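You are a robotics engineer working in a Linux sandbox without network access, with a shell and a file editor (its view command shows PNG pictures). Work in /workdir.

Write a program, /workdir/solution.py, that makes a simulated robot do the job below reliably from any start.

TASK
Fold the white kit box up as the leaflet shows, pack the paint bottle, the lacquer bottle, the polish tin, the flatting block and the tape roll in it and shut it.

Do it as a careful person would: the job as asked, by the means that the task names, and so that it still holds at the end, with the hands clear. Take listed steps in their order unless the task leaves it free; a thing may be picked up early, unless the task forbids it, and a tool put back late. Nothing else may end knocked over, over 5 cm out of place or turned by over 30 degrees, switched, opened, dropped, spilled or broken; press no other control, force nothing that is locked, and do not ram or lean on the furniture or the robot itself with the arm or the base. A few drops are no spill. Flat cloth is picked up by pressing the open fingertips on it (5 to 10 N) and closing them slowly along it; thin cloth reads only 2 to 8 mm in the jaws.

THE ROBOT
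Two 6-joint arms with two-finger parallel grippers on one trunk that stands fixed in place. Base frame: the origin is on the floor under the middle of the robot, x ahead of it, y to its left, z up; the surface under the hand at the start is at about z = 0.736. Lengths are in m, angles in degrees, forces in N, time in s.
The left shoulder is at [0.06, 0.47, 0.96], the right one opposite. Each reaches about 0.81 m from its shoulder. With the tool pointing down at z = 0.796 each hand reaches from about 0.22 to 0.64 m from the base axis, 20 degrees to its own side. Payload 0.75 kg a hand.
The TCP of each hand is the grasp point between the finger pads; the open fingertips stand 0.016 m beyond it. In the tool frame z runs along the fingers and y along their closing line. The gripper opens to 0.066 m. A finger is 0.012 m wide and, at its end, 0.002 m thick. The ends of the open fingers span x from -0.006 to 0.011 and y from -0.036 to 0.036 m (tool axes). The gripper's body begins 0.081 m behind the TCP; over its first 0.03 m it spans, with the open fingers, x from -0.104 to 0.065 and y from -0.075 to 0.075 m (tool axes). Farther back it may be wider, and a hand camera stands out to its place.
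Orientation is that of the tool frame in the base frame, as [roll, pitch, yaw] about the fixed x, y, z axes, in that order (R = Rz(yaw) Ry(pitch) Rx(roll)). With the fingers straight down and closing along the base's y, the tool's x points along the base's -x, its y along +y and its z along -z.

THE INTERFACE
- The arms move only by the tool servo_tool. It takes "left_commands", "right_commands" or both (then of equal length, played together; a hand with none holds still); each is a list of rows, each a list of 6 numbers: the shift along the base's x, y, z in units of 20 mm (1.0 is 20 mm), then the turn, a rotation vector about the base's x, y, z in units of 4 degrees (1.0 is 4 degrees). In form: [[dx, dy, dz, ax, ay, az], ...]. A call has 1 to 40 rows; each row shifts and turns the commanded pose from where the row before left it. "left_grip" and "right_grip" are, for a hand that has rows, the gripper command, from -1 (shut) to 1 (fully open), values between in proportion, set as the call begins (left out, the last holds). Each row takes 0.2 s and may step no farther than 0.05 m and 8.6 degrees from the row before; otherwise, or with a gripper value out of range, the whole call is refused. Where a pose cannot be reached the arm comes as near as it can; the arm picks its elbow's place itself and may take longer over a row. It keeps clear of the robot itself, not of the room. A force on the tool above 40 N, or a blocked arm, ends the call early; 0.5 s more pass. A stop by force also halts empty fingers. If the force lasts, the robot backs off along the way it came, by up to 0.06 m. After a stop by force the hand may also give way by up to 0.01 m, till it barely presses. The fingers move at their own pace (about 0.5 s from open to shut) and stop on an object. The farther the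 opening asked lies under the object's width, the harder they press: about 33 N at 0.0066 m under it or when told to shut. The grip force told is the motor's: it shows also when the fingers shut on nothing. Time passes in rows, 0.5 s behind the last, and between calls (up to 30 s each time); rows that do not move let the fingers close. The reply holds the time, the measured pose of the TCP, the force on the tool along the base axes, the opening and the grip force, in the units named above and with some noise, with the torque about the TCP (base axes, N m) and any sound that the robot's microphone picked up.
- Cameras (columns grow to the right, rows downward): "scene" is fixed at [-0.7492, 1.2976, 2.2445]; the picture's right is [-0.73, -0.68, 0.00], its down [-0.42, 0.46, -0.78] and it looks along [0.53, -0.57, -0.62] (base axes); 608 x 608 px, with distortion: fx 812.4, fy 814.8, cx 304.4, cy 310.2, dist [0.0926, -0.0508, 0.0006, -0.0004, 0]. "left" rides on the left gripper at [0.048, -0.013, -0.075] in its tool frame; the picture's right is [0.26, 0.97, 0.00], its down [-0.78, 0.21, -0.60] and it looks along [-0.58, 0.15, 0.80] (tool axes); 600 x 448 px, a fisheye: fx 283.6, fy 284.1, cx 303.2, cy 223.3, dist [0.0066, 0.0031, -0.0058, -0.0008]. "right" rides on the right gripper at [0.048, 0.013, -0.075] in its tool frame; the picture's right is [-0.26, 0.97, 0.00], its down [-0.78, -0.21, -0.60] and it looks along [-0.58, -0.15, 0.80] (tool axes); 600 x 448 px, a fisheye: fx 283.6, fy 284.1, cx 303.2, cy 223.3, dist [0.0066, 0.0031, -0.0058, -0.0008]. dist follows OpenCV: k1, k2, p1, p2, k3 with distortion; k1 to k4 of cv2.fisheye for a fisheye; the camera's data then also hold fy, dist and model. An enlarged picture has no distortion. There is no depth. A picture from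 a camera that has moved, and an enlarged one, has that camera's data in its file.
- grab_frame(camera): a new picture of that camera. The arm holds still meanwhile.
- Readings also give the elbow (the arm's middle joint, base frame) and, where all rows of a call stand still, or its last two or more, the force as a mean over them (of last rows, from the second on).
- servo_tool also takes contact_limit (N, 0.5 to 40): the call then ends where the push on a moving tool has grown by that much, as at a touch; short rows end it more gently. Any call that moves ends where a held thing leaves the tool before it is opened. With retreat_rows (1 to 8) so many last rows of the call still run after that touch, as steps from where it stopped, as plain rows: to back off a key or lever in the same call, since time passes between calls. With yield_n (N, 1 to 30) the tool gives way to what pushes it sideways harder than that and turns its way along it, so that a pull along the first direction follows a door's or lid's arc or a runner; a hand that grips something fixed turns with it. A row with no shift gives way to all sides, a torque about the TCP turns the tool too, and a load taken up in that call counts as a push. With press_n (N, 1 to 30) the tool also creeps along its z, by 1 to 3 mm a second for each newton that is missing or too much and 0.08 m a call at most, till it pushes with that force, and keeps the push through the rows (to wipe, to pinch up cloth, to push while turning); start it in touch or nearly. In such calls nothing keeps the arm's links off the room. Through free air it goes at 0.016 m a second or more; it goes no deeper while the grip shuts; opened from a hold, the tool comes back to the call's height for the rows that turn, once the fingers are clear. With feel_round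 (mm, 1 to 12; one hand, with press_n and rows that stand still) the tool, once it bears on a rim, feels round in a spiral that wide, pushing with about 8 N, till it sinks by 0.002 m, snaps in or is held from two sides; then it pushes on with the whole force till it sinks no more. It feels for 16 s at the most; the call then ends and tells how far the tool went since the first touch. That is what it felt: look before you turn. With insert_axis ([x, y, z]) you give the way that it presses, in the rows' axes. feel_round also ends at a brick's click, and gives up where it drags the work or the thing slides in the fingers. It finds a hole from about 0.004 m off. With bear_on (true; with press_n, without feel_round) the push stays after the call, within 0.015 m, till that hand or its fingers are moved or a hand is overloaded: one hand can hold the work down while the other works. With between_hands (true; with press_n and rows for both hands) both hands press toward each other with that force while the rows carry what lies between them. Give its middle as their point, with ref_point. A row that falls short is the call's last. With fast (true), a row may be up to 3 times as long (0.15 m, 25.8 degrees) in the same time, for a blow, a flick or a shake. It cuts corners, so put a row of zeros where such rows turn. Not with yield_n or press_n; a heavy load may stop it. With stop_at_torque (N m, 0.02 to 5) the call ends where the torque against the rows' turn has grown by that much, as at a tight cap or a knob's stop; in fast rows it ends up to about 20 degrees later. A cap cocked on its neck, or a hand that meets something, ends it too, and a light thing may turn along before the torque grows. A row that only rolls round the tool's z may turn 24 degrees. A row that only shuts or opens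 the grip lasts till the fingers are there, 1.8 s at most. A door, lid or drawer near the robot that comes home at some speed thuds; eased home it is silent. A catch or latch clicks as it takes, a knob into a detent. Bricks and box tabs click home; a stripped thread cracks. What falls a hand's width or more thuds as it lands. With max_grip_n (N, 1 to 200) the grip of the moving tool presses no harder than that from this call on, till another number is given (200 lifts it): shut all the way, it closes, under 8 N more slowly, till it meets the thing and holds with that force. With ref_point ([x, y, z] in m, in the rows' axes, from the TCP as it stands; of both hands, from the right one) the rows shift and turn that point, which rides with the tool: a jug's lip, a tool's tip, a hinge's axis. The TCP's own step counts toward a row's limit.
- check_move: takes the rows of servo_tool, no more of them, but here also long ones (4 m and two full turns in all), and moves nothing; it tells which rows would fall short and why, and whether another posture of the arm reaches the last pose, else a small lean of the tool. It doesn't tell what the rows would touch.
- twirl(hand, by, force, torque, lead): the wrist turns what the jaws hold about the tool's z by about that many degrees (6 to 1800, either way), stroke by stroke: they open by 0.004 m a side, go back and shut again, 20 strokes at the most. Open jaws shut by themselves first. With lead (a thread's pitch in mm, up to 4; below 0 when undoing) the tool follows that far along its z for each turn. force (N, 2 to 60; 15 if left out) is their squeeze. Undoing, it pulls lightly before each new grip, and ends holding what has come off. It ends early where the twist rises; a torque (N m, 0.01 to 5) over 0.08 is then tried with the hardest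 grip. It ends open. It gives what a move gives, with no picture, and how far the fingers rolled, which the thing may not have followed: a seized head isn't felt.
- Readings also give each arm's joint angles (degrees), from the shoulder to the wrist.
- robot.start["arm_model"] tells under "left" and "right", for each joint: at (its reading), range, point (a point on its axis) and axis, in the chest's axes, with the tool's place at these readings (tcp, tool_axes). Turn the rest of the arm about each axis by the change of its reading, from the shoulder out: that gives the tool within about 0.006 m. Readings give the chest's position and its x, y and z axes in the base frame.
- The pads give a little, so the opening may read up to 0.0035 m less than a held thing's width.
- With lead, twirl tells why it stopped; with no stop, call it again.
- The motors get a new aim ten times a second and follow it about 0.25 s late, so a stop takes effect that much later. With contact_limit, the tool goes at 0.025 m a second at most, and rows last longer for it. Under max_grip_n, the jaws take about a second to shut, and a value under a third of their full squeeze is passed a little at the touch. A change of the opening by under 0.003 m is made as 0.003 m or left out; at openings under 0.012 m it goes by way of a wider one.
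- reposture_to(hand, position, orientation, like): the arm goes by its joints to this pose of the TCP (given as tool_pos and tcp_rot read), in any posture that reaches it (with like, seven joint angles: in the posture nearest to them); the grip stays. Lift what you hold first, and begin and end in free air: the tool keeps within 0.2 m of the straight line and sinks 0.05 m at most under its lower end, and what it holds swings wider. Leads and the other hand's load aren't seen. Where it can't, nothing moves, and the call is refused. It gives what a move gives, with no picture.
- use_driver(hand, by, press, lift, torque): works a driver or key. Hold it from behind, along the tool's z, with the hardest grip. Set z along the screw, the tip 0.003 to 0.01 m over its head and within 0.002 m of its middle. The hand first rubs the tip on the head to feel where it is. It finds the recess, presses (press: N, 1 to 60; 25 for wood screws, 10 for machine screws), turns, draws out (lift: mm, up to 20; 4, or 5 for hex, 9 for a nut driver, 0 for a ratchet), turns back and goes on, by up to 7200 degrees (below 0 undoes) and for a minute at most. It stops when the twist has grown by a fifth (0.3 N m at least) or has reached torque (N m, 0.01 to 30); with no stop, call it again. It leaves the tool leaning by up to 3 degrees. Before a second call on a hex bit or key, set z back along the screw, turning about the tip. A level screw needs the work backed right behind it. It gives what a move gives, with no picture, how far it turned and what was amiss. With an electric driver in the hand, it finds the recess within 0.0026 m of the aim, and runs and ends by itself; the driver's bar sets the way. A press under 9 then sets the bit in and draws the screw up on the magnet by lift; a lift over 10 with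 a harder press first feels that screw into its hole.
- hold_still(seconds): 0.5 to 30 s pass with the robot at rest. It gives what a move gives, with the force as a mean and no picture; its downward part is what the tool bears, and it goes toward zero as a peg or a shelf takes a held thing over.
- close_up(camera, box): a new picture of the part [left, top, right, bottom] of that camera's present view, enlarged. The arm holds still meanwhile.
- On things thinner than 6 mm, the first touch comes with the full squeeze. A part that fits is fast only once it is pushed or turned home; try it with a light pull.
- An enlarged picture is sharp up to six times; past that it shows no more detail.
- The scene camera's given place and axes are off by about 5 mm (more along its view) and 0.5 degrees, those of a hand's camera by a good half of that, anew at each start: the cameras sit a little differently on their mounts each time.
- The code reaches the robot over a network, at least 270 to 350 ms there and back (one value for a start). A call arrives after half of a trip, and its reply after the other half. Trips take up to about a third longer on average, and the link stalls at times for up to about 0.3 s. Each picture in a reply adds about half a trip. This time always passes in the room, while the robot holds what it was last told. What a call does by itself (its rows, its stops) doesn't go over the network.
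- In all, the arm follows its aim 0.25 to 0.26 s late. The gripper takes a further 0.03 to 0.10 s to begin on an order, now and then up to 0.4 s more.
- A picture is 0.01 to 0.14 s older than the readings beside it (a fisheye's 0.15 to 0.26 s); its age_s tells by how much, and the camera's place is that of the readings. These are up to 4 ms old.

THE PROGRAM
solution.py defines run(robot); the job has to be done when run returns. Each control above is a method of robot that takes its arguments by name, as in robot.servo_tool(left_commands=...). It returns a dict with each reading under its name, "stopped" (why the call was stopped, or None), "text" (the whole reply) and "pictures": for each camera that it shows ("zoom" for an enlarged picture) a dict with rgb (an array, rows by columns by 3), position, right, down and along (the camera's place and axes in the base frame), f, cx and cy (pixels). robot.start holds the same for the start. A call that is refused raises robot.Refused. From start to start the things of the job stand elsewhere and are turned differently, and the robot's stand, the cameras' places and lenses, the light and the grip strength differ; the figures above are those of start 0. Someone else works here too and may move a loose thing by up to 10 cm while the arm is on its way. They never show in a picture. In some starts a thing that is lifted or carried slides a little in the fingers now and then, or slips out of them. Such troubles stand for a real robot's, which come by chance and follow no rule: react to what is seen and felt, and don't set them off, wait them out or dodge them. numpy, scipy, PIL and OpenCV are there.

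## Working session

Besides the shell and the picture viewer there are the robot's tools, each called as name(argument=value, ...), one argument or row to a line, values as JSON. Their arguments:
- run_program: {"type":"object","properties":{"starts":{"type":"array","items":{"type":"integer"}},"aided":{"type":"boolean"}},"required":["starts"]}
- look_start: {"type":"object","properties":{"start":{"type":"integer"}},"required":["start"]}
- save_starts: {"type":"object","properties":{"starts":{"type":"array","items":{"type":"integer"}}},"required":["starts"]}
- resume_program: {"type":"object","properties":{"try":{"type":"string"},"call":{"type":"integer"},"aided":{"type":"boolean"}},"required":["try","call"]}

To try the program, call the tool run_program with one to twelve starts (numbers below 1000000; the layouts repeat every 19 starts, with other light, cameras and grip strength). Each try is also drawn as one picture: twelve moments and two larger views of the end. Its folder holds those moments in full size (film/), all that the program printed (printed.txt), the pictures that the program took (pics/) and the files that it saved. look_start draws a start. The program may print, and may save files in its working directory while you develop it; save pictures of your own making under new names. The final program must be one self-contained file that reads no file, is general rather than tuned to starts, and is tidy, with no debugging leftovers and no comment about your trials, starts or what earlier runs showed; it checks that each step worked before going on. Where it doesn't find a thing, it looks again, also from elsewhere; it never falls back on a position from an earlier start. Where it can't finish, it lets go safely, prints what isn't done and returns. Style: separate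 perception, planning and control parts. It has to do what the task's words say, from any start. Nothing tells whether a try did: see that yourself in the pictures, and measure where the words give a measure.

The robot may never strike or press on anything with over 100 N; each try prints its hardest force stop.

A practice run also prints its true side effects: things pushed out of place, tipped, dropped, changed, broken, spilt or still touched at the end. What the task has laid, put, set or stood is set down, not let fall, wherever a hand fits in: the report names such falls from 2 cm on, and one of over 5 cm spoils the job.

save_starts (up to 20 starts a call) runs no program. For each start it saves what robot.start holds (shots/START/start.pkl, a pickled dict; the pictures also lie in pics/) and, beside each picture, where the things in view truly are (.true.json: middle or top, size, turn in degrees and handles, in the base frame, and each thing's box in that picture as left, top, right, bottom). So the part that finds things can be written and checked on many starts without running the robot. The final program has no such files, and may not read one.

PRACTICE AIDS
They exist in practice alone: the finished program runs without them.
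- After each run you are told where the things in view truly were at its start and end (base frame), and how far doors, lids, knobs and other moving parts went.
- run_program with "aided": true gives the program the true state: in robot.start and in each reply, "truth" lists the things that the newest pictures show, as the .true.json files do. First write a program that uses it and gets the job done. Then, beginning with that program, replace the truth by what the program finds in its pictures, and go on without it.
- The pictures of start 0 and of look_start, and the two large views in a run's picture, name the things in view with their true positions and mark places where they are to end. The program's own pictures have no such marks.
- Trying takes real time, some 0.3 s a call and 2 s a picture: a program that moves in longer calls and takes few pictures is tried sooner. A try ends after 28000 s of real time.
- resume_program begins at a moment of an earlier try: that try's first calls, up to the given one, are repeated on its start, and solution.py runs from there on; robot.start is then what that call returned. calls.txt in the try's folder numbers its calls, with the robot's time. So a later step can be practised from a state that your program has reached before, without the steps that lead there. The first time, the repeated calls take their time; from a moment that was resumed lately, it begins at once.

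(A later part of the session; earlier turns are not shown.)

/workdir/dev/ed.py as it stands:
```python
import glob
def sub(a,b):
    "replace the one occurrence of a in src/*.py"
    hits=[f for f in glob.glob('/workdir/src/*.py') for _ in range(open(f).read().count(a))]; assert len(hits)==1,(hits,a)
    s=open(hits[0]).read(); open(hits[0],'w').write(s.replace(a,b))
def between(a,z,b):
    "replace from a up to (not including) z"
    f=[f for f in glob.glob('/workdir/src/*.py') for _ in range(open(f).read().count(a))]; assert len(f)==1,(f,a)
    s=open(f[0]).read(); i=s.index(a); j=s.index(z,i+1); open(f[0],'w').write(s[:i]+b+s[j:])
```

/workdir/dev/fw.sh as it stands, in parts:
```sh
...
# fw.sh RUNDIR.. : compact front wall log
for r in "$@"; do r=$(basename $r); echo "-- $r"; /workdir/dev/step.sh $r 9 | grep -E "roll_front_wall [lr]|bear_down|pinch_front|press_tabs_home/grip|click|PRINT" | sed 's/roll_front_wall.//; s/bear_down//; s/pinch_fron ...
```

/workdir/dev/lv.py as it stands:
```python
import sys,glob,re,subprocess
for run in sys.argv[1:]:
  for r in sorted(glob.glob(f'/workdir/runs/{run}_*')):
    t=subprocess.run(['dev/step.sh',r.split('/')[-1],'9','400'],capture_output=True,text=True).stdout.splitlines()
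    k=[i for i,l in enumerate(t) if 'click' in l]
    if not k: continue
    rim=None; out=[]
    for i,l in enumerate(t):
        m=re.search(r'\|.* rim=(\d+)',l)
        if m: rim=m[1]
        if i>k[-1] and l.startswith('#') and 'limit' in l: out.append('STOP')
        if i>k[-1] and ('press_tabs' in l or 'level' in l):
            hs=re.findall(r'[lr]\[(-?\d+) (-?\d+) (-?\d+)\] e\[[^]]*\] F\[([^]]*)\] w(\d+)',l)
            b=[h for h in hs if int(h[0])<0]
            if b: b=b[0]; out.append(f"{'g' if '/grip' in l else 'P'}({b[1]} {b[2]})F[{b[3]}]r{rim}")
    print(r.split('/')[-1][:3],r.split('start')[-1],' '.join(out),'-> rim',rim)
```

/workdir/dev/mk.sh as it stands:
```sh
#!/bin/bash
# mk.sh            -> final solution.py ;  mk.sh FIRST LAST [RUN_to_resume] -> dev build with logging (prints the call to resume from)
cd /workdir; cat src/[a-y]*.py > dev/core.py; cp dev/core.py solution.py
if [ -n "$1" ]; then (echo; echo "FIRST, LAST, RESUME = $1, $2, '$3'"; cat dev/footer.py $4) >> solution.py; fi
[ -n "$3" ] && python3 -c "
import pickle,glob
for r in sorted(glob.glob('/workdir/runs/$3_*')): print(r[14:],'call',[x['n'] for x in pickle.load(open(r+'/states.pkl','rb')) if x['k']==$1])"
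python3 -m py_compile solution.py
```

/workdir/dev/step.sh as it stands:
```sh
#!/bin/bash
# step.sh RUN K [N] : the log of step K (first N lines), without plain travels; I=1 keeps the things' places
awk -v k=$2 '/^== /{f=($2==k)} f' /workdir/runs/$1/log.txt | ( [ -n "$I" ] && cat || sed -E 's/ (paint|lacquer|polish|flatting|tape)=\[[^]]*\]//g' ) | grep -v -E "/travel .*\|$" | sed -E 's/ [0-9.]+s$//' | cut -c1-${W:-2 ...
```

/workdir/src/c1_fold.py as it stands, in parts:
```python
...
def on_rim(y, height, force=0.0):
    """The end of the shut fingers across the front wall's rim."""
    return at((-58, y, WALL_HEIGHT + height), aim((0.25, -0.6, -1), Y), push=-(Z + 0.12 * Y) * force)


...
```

resume_program(
  try="112_start107",
  call=198,
  aided=true,
)

```text
start 107: the program ran to its end; ended at 575 s after 55 calls; force stops 0; side effects: none; picture: runs/113_start107/film.png
truly, at the start (base frame, m): white kit box middle [0.418, -0.044, 0.739], turned -10.0 degrees; paint bottle middle [0.29, -0.341, 0.749], turned 27.0 degrees; white kit box inside top [0.419, -0.043, 0.741], turned -10.0 degrees; lacquer bottle middle [0.363, -0.437, 0.749], turned 12.0 degrees; polish tin middle [0.503, -0.291, 0.748], turned -26.0 degrees; flatting block middle [0.389, 0.406, 0.748], turned 123.0 degrees; tape roll middle [0.569, 0.441, 0.747], turned 59.0 degrees; white kit box wall top middle [0.393, -0.183, 0.739], turned to -0.0 degrees (shut 90.0, open 0.0); white kit box front wall middle [0.398, -0.155, 0.739], turned to -0.0 degrees (shut 90.0, open 0.0); white kit box inner wall middle [0.388, -0.211, 0.739], turned to -0.0 degrees (shut 90.0, open 0.0); white kit box left front ear middle [0.278, -0.133, 0.739], turned to -0.0 degrees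 (shut 90.0, open 0.0); white kit box left back ear middle [0.318, 0.087, 0.739], turned to 0.0 degrees (shut 90.0, open 0.0); white kit box right front ear middle [0.518, -0.177, 0.739], turned to -0.0 degrees (shut 90.0, open 0.0); white kit box back wall middle [0.438, 0.066, 0.739], turned to -0.0 degrees (shut 90.0, open 0.0); white kit box left side middle [0.298, -0.022, 0.739], turned to 0.0 degrees (shut 90.0, open 0.0); white kit box left lid wing middle [0.348, 0.195, 0.739], turned to 0.0 degrees (shut 90.0, open 0.0)
truly, at the end (base frame, m): white kit box middle [0.413, -0.054, 0.739], turned -4.0 degrees; paint bottle middle [0.29, -0.341, 0.749], turned 27.0 degrees; white kit box inside top [0.413, -0.052, 0.741], turned -4.0 degrees; lacquer bottle middle [0.363, -0.437, 0.749], turned 12.0 degrees; polish tin middle [0.538, -0.313, 0.748], turned -27.0 degrees; flatting block middle [0.389, 0.406, 0.748], turned 123.0 degrees; tape roll middle [0.569, 0.441, 0.747], turned 59.0 degrees; white kit box wall top middle [0.407, -0.137, 0.791], turned to 87.7 degrees (shut 90.0, open 0.0); white kit box front wall middle [0.407, -0.141, 0.765], turned to 89.4 degrees (shut 90.0, open 0.0); white kit box inner wall middle [0.407, -0.133, 0.766], turned to 91.5 degrees (shut 90.0, open 0.0); white kit box left front ear middle [0.34, -0.132, 0.765], turned to 89.6 degrees (shut 90.0, open 0.0); white kit box left back ear middle [0.351, 0.035, 0.765], turned to 88.4 degrees (shut 90.0, open 0.0); white kit box back wall middle [0.422, 0.058, 0.739], turned to -0.0 degrees (shut 90.0, open 0.0); white kit box right back ear middle [0.488, 0.024, 0.765], turned to 89.0 degrees (shut 90.0, open 0.0); white kit box lid middle [0.43, 0.165, 0.739], turned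 to 0.0 degrees (shut 90.0, open 0.0); white kit box left lid wing middle [0.318, 0.176, 0.739], turned to 0.1 degrees (shut 90.0, open 0.0)
truly, parts that move: white kit box wall top turns from 90 (shut) to 0 (open) degrees: -0 at the start, -0 to 88.8 on the way, 87.7 at the end; white kit box front wall turns from 90 (shut) to 0 (open) degrees: -0 at the start, -0 to 92.1 on the way, 89.4 at the end; white kit box inner wall turns from 90 (shut) to 0 (open) degrees: -0 at the start, -0 to 121 on the way, 91.5 at the end; white kit box left front ear turns from 90 (shut) to 0 (open) degrees: -0 at the start, -21.3 to 150.9 on the way, 89.6 at the end; white kit box left back ear turns from 90 (shut) to 0 (open) degrees: 0 at the start, -8.8 to 147.9 on the way, 88.4 at the end; white kit box right front ear turns from 90 (shut) to 0 (open) degrees: -0 at the start, -13.5 to 150.8 on the way, 89.6 at the end; white kit box back wall turns from 90 (shut) to 0 (open) degrees: -0 at the start, -0 to -0 on the way, -0 at the end; white kit box left side turns from 90 (shut) to 0 (open) degrees: 0 at the start, 0 to 143.8 on the way, 89.2 at the end
```

resume_program(
  try="112_start111",
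  call=166,
  aided=true,
)

```text
start 111: the program ran to its end; ended at 528 s after 58 calls; force stops 0; side effects: none; picture: runs/114_start111/film.png
truly, at the start (base frame, m): white kit box middle [0.398, -0.078, 0.744], turned 4.0 degrees; paint bottle middle [0.287, -0.369, 0.753], turned 46.0 degrees; white kit box inside top [0.398, -0.077, 0.745], turned 4.0 degrees; lacquer bottle middle [0.503, -0.492, 0.753], turned 74.0 degrees; polish tin middle [0.462, -0.375, 0.752], turned -38.0 degrees; flatting block middle [0.439, 0.389, 0.752], turned 148.0 degrees; tape roll middle [0.611, 0.254, 0.751], turned 39.0 degrees; white kit box back wall middle [0.391, 0.034, 0.744], turned to -0.0 degrees (shut 90.0, open 0.0); white kit box inner wall middle [0.41, -0.247, 0.744], turned to -0.0 degrees (shut 90.0, open 0.0); white kit box wall top middle [0.408, -0.219, 0.744], turned to -0.0 degrees (shut 90.0, open 0.0); white kit box left back ear middle [0.269, 0.025, 0.744], turned to 0.0 degrees (shut 90.0, open 0.0); white kit box front wall middle [0.406, -0.19, 0.744], turned to -0.0 degrees (shut 90.0, open 0.0); white kit box lid middle [0.384, 0.141, 0.744], turned to -0.0 degrees (shut 90.0, open 0.0); white kit box left lid wing middle [0.272, 0.136, 0.744], turned to 0.0 degrees (shut 90.0, open 0.0); white kit box left front ear middle [0.284, -0.199, 0.744], turned to -0.0 degrees (shut 90.0, open 0.0); white kit box left side middle [0.276, -0.086, 0.744], turned to 0.0 degrees (shut 90.0, open 0.0)
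truly, at the end (base frame, m): white kit box middle [0.429, -0.061, 0.744], turned 0.0 degrees; paint bottle middle [0.287, -0.369, 0.753], turned 46.0 degrees; white kit box inside top [0.429, -0.059, 0.746], turned 0.0 degrees; lacquer bottle middle [0.503, -0.492, 0.753], turned 74.0 degrees; polish tin middle [0.462, -0.375, 0.752], turned -38.0 degrees; flatting block middle [0.439, 0.389, 0.752], turned 148.0 degrees; tape roll middle [0.611, 0.254, 0.751], turned 39.0 degrees; white kit box wall top middle [0.429, -0.144, 0.795], turned to 84.0 degrees (shut 90.0, open 0.0); white kit box front wall middle [0.429, -0.147, 0.77], turned to 89.5 degrees (shut 90.0, open 0.0); white kit box inner wall middle [0.429, -0.14, 0.771], turned to 95.1 degrees (shut 90.0, open 0.0); white kit box left front ear middle [0.361, -0.144, 0.77], turned to 89.6 degrees (shut 90.0, open 0.0); white kit box back wall middle [0.43, 0.052, 0.744], turned to 0.0 degrees (shut 90.0, open 0.0); white kit box left back ear middle [0.361, 0.024, 0.77], turned to 88.1 degrees (shut 90.0, open 0.0); white kit box right back ear middle [0.498, 0.023, 0.77], turned to 88.4 degrees (shut 90.0, open 0.0); white kit box lid middle [0.43, 0.159, 0.744], turned to -0.0 degrees (shut 90.0, open 0.0); white kit box left lid wing middle [0.319, 0.163, 0.744], turned to 0.1 degrees (shut 90.0, open 0.0)
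truly, parts that move: white kit box back wall turns from 90 (shut) to 0 (open) degrees: -0 at the start, -0.1 to -0 on the way, 0 at the end; white kit box inner wall turns from 90 (shut) to 0 (open) degrees: -0 at the start, -0 to 121.4 on the way, 95.1 at the end; white kit box wall top turns from 90 (shut) to 0 (open) degrees: -0 at the start, -0 to 84 on the way, 84 at the end; white kit box left back ear turns from 90 (shut) to 0 (open) degrees: 0 at the start, -8.6 to 147.5 on the way, 88.1 at the end; white kit box front wall turns from 90 (shut) to 0 (open) degrees: -0 at the start, -0 to 91.8 on the way, 89.5 at the end; white kit box lid turns from 90 (shut) to 0 (open) degrees: -0 at the start, -0 to -0 on the way, -0 at the end; white kit box left lid wing turns from 90 (shut) to 0 (open) degrees: 0 at the start, 0 to 0.1 on the way, 0.1 at the end; white kit box left front ear turns from 90 (shut) to 0 (open) degrees: -0 at the start, -20.8 to 151.4 on the way, 89.6 at the end
```

resume_program(
  try="112_start112",
  call=189,
  aided=true,
)

```text
start 112: the program ran to its end; ended at 570 s after 60 calls; force stops 0; side effects: none; picture: runs/115_start112/film.png
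truly, at the start (base frame, m): white kit box middle [0.484, -0.065, 0.745], turned -13.0 degrees; paint bottle middle [0.361, -0.506, 0.754], turned -32.0 degrees; white kit box inside top [0.485, -0.064, 0.746], turned -13.0 degrees; lacquer bottle middle [0.32, -0.287, 0.754], turned 47.0 degrees; polish tin middle [0.479, -0.453, 0.753], turned 72.0 degrees; flatting block middle [0.462, 0.358, 0.753], turned -39.0 degrees; tape roll middle [0.638, 0.331, 0.752], turned -56.0 degrees; white kit box left back ear middle [0.391, 0.071, 0.745], turned to 0.0 degrees (shut 90.0, open 0.0); white kit box left side middle [0.365, -0.038, 0.745], turned to 0.0 degrees (shut 90.0, open 0.0); white kit box left lid wing middle [0.426, 0.177, 0.745], turned to 0.0 degrees (shut 90.0, open 0.0); white kit box back wall middle [0.51, 0.044, 0.745], turned to -0.0 degrees (shut 90.0, open 0.0); white kit box lid middle [0.534, 0.148, 0.745], turned to 0.0 degrees (shut 90.0, open 0.0); white kit box left front ear middle [0.34, -0.147, 0.745], turned to -0.0 degrees (shut 90.0, open 0.0); white kit box inner wall middle [0.446, -0.231, 0.745], turned to -0.0 degrees (shut 90.0, open 0.0); white kit box wall top middle [0.452, -0.203, 0.745], turned to -0.0 degrees (shut 90.0, open 0.0); white kit box front wall middle [0.459, -0.175, 0.745], turned to -0.0 degrees (shut 90.0, open 0.0)
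truly, at the end (base frame, m): white kit box middle [0.426, -0.054, 0.745], turned -2.0 degrees; paint bottle middle [0.361, -0.506, 0.754], turned -32.0 degrees; white kit box inside top [0.426, -0.053, 0.746], turned -2.0 degrees; lacquer bottle middle [0.318, -0.324, 0.754], turned 47.0 degrees; polish tin middle [0.479, -0.453, 0.753], turned 72.0 degrees; flatting block middle [0.462, 0.358, 0.753], turned -39.0 degrees; tape roll middle [0.638, 0.331, 0.752], turned -56.0 degrees; white kit box wall top middle [0.423, -0.138, 0.796], turned to 85.2 degrees (shut 90.0, open 0.0); white kit box front wall middle [0.423, -0.141, 0.77], turned to 89.4 degrees (shut 90.0, open 0.0); white kit box inner wall middle [0.423, -0.134, 0.771], turned to 94.0 degrees (shut 90.0, open 0.0); white kit box left front ear middle [0.355, -0.135, 0.771], turned to 89.6 degrees (shut 90.0, open 0.0); white kit box back wall middle [0.43, 0.058, 0.745], turned to -0.0 degrees (shut 90.0, open 0.0); white kit box left back ear middle [0.361, 0.033, 0.771], turned to 87.0 degrees (shut 90.0, open 0.0); white kit box right back ear middle [0.498, 0.027, 0.771], turned to 88.6 degrees (shut 90.0, open 0.0); white kit box lid middle [0.434, 0.165, 0.745], turned to 0.0 degrees (shut 90.0, open 0.0); white kit box left lid wing middle [0.323, 0.172, 0.745], turned to 0.1 degrees (shut 90.0, open 0.0)
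truly, parts that move: white kit box left back ear turns from 90 (shut) to 0 (open) degrees: 0 at the start, -9.1 to 145.6 on the way, 87 at the end; white kit box left side turns from 90 (shut) to 0 (open) degrees: 0 at the start, 0 to 143.9 on the way, 89 at the end; white kit box left lid wing turns from 90 (shut) to 0 (open) degrees: 0 at the start, 0 to 0.1 on the way, 0.1 at the end; white kit box back wall turns from 90 (shut) to 0 (open) degrees: -0 at the start, -0.4 to -0 on the way, -0 at the end; white kit box lid turns from 90 (shut) to 0 (open) degrees: 0 at the start, 0 to 0 on the way, 0 at the end; white kit box left front ear turns from 90 (shut) to 0 (open) degrees: -0 at the start, -21.7 to 149.9 on the way, 89.6 at the end; white kit box inner wall turns from 90 (shut) to 0 (open) degrees: -0 at the start, -0 to 121.6 on the way, 94 at the end; white kit box wall top turns from 90 (shut) to 0 (open) degrees: -0 at the start, -0 to 85.2 on the way, 85.2 at the end
```

resume_program(
  try="112_start114",
  call=179,
  aided=true,
)

```text
start 114: the program ran to its end; ended at 560 s after 63 calls; force stops 0; side effects: none; picture: runs/116_start114/film.png
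truly, at the start (base frame, m): white kit box middle [0.454, -0.025, 0.732], turned -7.0 degrees; paint bottle middle [0.303, -0.344, 0.741], turned 104.0 degrees; white kit box inside top [0.454, -0.023, 0.733], turned -7.0 degrees; lacquer bottle middle [0.462, -0.332, 0.741], turned -64.0 degrees; polish tin middle [0.605, -0.294, 0.74], turned 45.0 degrees; flatting block middle [0.352, 0.373, 0.74], turned -122.0 degrees; tape roll middle [0.564, 0.415, 0.739], turned -108.0 degrees; white kit box left back ear middle [0.347, 0.101, 0.732], turned to 0.0 degrees (shut 90.0, open 0.0); white kit box inner wall middle [0.433, -0.193, 0.732], turned to -0.0 degrees (shut 90.0, open 0.0); white kit box wall top middle [0.437, -0.165, 0.732], turned to -0.0 degrees (shut 90.0, open 0.0); white kit box left lid wing middle [0.371, 0.21, 0.732], turned to 0.0 degrees (shut 90.0, open 0.0); white kit box front wall middle [0.44, -0.137, 0.732], turned to -0.0 degrees (shut 90.0, open 0.0); white kit box left side middle [0.333, -0.01, 0.732], turned to 0.0 degrees (shut 90.0, open 0.0); white kit box left front ear middle [0.319, -0.122, 0.732], turned to -0.0 degrees (shut 90.0, open 0.0); white kit box back wall middle [0.468, 0.086, 0.732], turned to -0.0 degrees (shut 90.0, open 0.0); white kit box lid middle [0.481, 0.193, 0.732], turned to 0.0 degrees (shut 90.0, open 0.0)
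truly, at the end (base frame, m): white kit box middle [0.414, -0.049, 0.732], turned -2.0 degrees; paint bottle middle [0.303, -0.344, 0.741], turned 104.0 degrees; white kit box inside top [0.414, -0.048, 0.733], turned -2.0 degrees; lacquer bottle middle [0.458, -0.371, 0.741], turned -63.0 degrees; polish tin middle [0.605, -0.294, 0.74], turned 45.0 degrees; flatting block middle [0.352, 0.373, 0.74], turned -122.0 degrees; tape roll middle [0.564, 0.415, 0.739], turned -108.0 degrees; white kit box wall top middle [0.411, -0.133, 0.783], turned to 83.4 degrees (shut 90.0, open 0.0); white kit box front wall middle [0.411, -0.136, 0.757], turned to 89.5 degrees (shut 90.0, open 0.0); white kit box inner wall middle [0.411, -0.129, 0.758], turned to 95.7 degrees (shut 90.0, open 0.0); white kit box back wall middle [0.418, 0.063, 0.732], turned to -0.0 degrees (shut 90.0, open 0.0); white kit box left front ear middle [0.343, -0.13, 0.758], turned to 89.6 degrees (shut 90.0, open 0.0); white kit box left back ear middle [0.349, 0.037, 0.758], turned to 88.5 degrees (shut 90.0, open 0.0); white kit box right back ear middle [0.486, 0.032, 0.758], turned to 88.4 degrees (shut 90.0, open 0.0); white kit box lid middle [0.422, 0.17, 0.732], turned to 0.0 degrees (shut 90.0, open 0.0); white kit box left lid wing middle [0.311, 0.177, 0.732], turned to 0.1 degrees (shut 90.0, open 0.0)
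truly, parts that move: white kit box left back ear turns from 90 (shut) to 0 (open) degrees: 0 at the start, -5.9 to 147.9 on the way, 88.5 at the end; white kit box inner wall turns from 90 (shut) to 0 (open) degrees: -0 at the start, -0 to 121.4 on the way, 95.7 at the end; white kit box wall top turns from 90 (shut) to 0 (open) degrees: -0 at the start, -0 to 83.4 on the way, 83.4 at the end; white kit box left lid wing turns from 90 (shut) to 0 (open) degrees: 0 at the start, 0 to 0.1 on the way, 0.1 at the end; white kit box front wall turns from 90 (shut) to 0 (open) degrees: -0 at the start, -0 to 92.5 on the way, 89.5 at the end; white kit box left side turns from 90 (shut) to 0 (open) degrees: 0 at the start, 0 to 142.3 on the way, 88.9 at the end; white kit box left front ear turns from 90 (shut) to 0 (open) degrees: -0 at the start, -17.4 to 152.1 on the way, 89.6 at the end; white kit box back wall turns from 90 (shut) to 0 (open) degrees: -0 at the start, -0.2 to -0 on the way, -0 at the end
```

resume_program(
  try="112_start116",
  call=175,
  aided=true,
)

```text
start 116: the program ran to its end; ended at 597 s after 84 calls; force stops 0; side effects: none; picture: runs/117_start116/film.png
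truly, at the start (base frame, m): white kit box middle [0.386, -0.033, 0.743], turned -21.0 degrees; paint bottle middle [0.328, -0.468, 0.752], turned 158.0 degrees; white kit box inside top [0.387, -0.032, 0.744], turned -21.0 degrees; lacquer bottle middle [0.255, -0.353, 0.752], turned 73.0 degrees; polish tin middle [0.405, -0.339, 0.751], turned -3.0 degrees; flatting block middle [0.379, 0.376, 0.751], turned -61.0 degrees; tape roll middle [0.379, 0.499, 0.75], turned -119.0 degrees; white kit box wall top middle [0.337, -0.166, 0.743], turned to -0.0 degrees (shut 90.0, open 0.0); white kit box inner wall middle [0.327, -0.192, 0.743], turned to -0.0 degrees (shut 90.0, open 0.0); white kit box front wall middle [0.347, -0.139, 0.743], turned to -0.0 degrees (shut 90.0, open 0.0); white kit box left back ear middle [0.311, 0.114, 0.743], turned to 0.0 degrees (shut 90.0, open 0.0); white kit box right front ear middle [0.461, -0.182, 0.743], turned to -0.0 degrees (shut 90.0, open 0.0); white kit box back wall middle [0.426, 0.072, 0.743], turned to -0.0 degrees (shut 90.0, open 0.0); white kit box left side middle [0.272, 0.009, 0.743], turned to 0.0 degrees (shut 90.0, open 0.0); white kit box left lid wing middle [0.36, 0.214, 0.743], turned to 0.0 degrees (shut 90.0, open 0.0); white kit box left front ear middle [0.233, -0.096, 0.743], turned to -0.0 degrees (shut 90.0, open 0.0)
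truly, at the end (base frame, m): white kit box middle [0.41, -0.056, 0.743], turned -4.0 degrees; paint bottle middle [0.328, -0.468, 0.752], turned 158.0 degrees; white kit box inside top [0.41, -0.054, 0.744], turned -4.0 degrees; lacquer bottle middle [0.255, -0.353, 0.752], turned 73.0 degrees; polish tin middle [0.405, -0.339, 0.751], turned -3.0 degrees; flatting block middle [0.379, 0.376, 0.751], turned -61.0 degrees; tape roll middle [0.379, 0.499, 0.75], turned -119.0 degrees; white kit box wall top middle [0.404, -0.139, 0.794], turned to 87.7 degrees (shut 90.0, open 0.0); white kit box front wall middle [0.404, -0.143, 0.768], turned to 89.4 degrees (shut 90.0, open 0.0); white kit box inner wall middle [0.404, -0.136, 0.769], turned to 91.5 degrees (shut 90.0, open 0.0); white kit box left back ear middle [0.347, 0.033, 0.768], turned to 87.9 degrees (shut 90.0, open 0.0); white kit box back wall middle [0.417, 0.056, 0.743], turned to -0.0 degrees (shut 90.0, open 0.0); white kit box right back ear middle [0.483, 0.023, 0.768], turned to 89.3 degrees (shut 90.0, open 0.0); white kit box lid middle [0.424, 0.163, 0.743], turned to -0.0 degrees (shut 90.0, open 0.0); white kit box left lid wing middle [0.313, 0.174, 0.743], turned to 0.1 degrees (shut 90.0, open 0.0); white kit box right lid wing middle [0.536, 0.158, 0.743], turned to 0.1 degrees (shut 90.0, open 0.0)
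truly, parts that move: white kit box wall top turns from 90 (shut) to 0 (open) degrees: -0 at the start, -0 to 88.2 on the way, 87.7 at the end; white kit box inner wall turns from 90 (shut) to 0 (open) degrees: -0 at the start, -0 to 121.5 on the way, 91.5 at the end; white kit box front wall turns from 90 (shut) to 0 (open) degrees: -0 at the start, -0 to 91.4 on the way, 89.4 at the end; white kit box left back ear turns from 90 (shut) to 0 (open) degrees: 0 at the start, -7.3 to 147.7 on the way, 87.9 at the end; white kit box right front ear turns from 90 (shut) to 0 (open) degrees: -0 at the start, -13.3 to 150.3 on the way, 89.6 at the end; white kit box back wall turns from 90 (shut) to 0 (open) degrees: -0 at the start, -0.4 to -0 on the way, -0 at the end; white kit box left side turns from 90 (shut) to 0 (open) degrees: 0 at the start, 0 to 142.9 on the way, 89.2 at the end; white kit box left lid wing turns from 90 (shut) to 0 (open) degrees: 0 at the start, 0 to 0.1 on the way, 0.1 at the end
```

```bash
cd /workdir && python3 dev/lv.py 113 114 115 116 117
```

```text
113 107 P(-83 54)F[1 1 31]r80 -> rim 89
114 111 P(-82 54)F[2 0 25]r81 -> rim 83
115 112 P(-80 52)F[3 2 26]r80 -> rim 85
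116 114 P(-80 52)F[2 4 31]r81 -> rim 83
117 116 P(-79 53)F[3 -1 30]r82 -> rim 88
```

```bash
cd /workdir && sed -i "s/('press_tabs' in l or 'level' in l)/('work_rim' in l or 'bears_' in l)/" dev/lv.py && for r in 113_start107 114_start111 115_start112 116_start114 117_start116; do echo "== $r"; dev/step.sh $r 9 300 | grep -E "work_rim|bears_|click|^# .*limit" | sed -E 's/ s[+-]=[0-9]*//g; s/ fe[+-]=[0-9]*//g; s/press_tabs_home.work_rim/P/; s/bears_through.grip//; s/ e\[[^]]*\]//g; s/w0 r\[[^]]*\] F\[[^]]*\]//; s/box=.*\]//; s/^[0-9]+ //; s/ inner=[0-9]+//; s/l\[-[0-9]+ /[/; s/ \|//' | tr '\n' ';'; echo; done
```

```text
== 113_start107
P [-85 57] F[11 -18 26]  w8;# 241 ['heard: click, click']; r[56 -85 8] F[1 0 6] w12 rim=80 ; r[56 -85 7] F[5 4 6] w8;P [-83 54] F[1 1 31]  w8; r[56 -85 6] F[4 4 4] w18 rim=87; r[56 -85 6] F[0 0 3] w8; r[56 -85 6] F[0 0 3] w18 rim=89;
== 114_start111
P [-84 56] F[6 -9 23]  w8 rim=60; r[55 -83 7] F[2 2 5] w13 rim=69; r[55 -84 7] F[-6 -5 4] w8 rim=71;# 212 ['heard: click, click']; r[53 -85 4] F[-12 -9 3] w13 rim=81; r[53 -85 4] F[-10 -8 4] w8 ;P [-82 54] F[2 0 25]  w8; r[53 -85 4] F[-9 -7 3] w18; r[53 -85 4] F[-9 -7 3] w8 rim=83; r[53 -85 4] F[-9 -7 3] w18;
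== 115_start112
P [-82 54] F[9 -12 23]  w8 rim=59; r[60 -81 21] F[-4 -4 4] w13 rim=69; r[60 -82 21] F[-8 -6 6] w8 rim=71;# 237 ['heard: click, click']; r[59 -81 18] F[-9 -7 3] w13 rim=80; r[59 -81 18] F[-4 -3 3] w8;P [-80 52] F[3 2 26]  w8; r[59 -82 18] F[-2 -2 3] w18 rim=83; r[59 -82 18] F[5 4 5] w8; r[59 -81 18] F[6 4 3] w18 rim=85;
== 116_start114
P [-82 55] F[8 -13 26]  w8 rim=60; r[57 -81 26] F[-1 -1 0] w14 rim=73; r[58 -82 26] F[-2 -2 0] w9 rim=70; r[57 -82 26] F[-8 -6 0] w14; r[57 -82 26] F[4 3 3] w8 rim=71;# 230 ['heard: click, click']; r[57 -82 26] F[-1 -1 0] w18 rim=81; r[57 -82 26] F[-1 -1 0] w8;P [-80 52] F[2 4 31]  w8; r[57 -82 26] F[-1 -1 -1] w18; r[57 -82 26] F[-1 -1 0] w8 rim=83; r[57 -82 26] F[-1 -1 0] w18;
== 117_start116
P [-84 56] F[4 -5 25]  w8 rim=60; r[58 -83 18] F[0 1 5] w13 rim=69; r[58 -83 18] F[-2 0 5] w8 rim=71; r[59 -83 18] F[5 4 1] w13 rim=70; r[59 -83 18] F[-3 -3 0] w8; r[58 -83 18] F[-3 -2 -1] w18; r[58 -84 18] F[-10 -8 0] w8 rim=71; r[57 -84 18] F[-4 -3 0] w18 rim=70; r[57 -84 18] F[-1 -1 0] w8;P [-91 53] F[8 -21 22]  w8; r[56 -82 18] F[1 2 0] w14 rim=64 ; r[56 -82 18] F[-2 0 0] w8 rim=70; r[57 -82 18] F[-2 0 0] w14 rim=65; r[57 -83 18] F[-6 -4 0] w8 rim=69; r[57 -83 18] F[-3 -1 1] w18 rim=64; r[57 -83 18] F[-2 -1 0] w8 rim=70; r[56 -82 18] F[0 2 0] w18 rim=63; r[56 -82 18] F[1 2 1] w8 rim=70;P [-81 55] F[10 -17 26]  w8;# 247 ['heard: click, click']; r[58 -83 18] F[-1 0 0] w13 rim=81; r[58 -83 18] F[2 2 2] w8;P [-79 53] F[3 -1 30]  w8 rim=82; r[57 -83 18] F[-3 -2 0] w18 rim=86; r[58 -84 18] F[1 1 0] w8; r[57 -83 18] F[-3 -2 0] w18 rim=88;
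```

```bash
cd /workdir && PYTHONPATH=dev python3 - <<'E'
from ed import sub
sub("def on_rim(y, height, force=0.0):","def on_rim(y, height, force=0.0, outward=0.0):")
sub("push=-(Z + 0.12 * Y) * force)","push=(0, -outward, -force))")
sub("[on_rim(y, 0, 26)]","[on_rim(y, 0, 28, 1.5)]")
E
sed -n 17,32p src/c1_fold.py; dev/mk.sh 0 99 && grep -n "FIRST, LAST, RESUME" solution.py
```

```text
class Stop(NamedTuple):
    """A pose for the tip, and the force (N) that it is to push with there."""
    tip: np.ndarray
    push: np.ndarray = np.zeros(3)

    def placed(self, frame):
        """This stop of a frame that may be mirrored, in the base frame."""
        return Stop(frame @ self.tip * (1, np.sign(np.linalg.det(frame)), 1, 1), frame[:3, :3] @ self.push)


def at(point, axes, contact=(0, 0, 0), push=(0, 0, 0)):
    """The stop that puts a point of the hand (contact, in tool axes from the tip) here."""
    return Stop(pose(point, axes) @ pose(-np.array(contact)), np.array(push, float))


1998:FIRST, LAST, RESUME = 0, 99, ''
```

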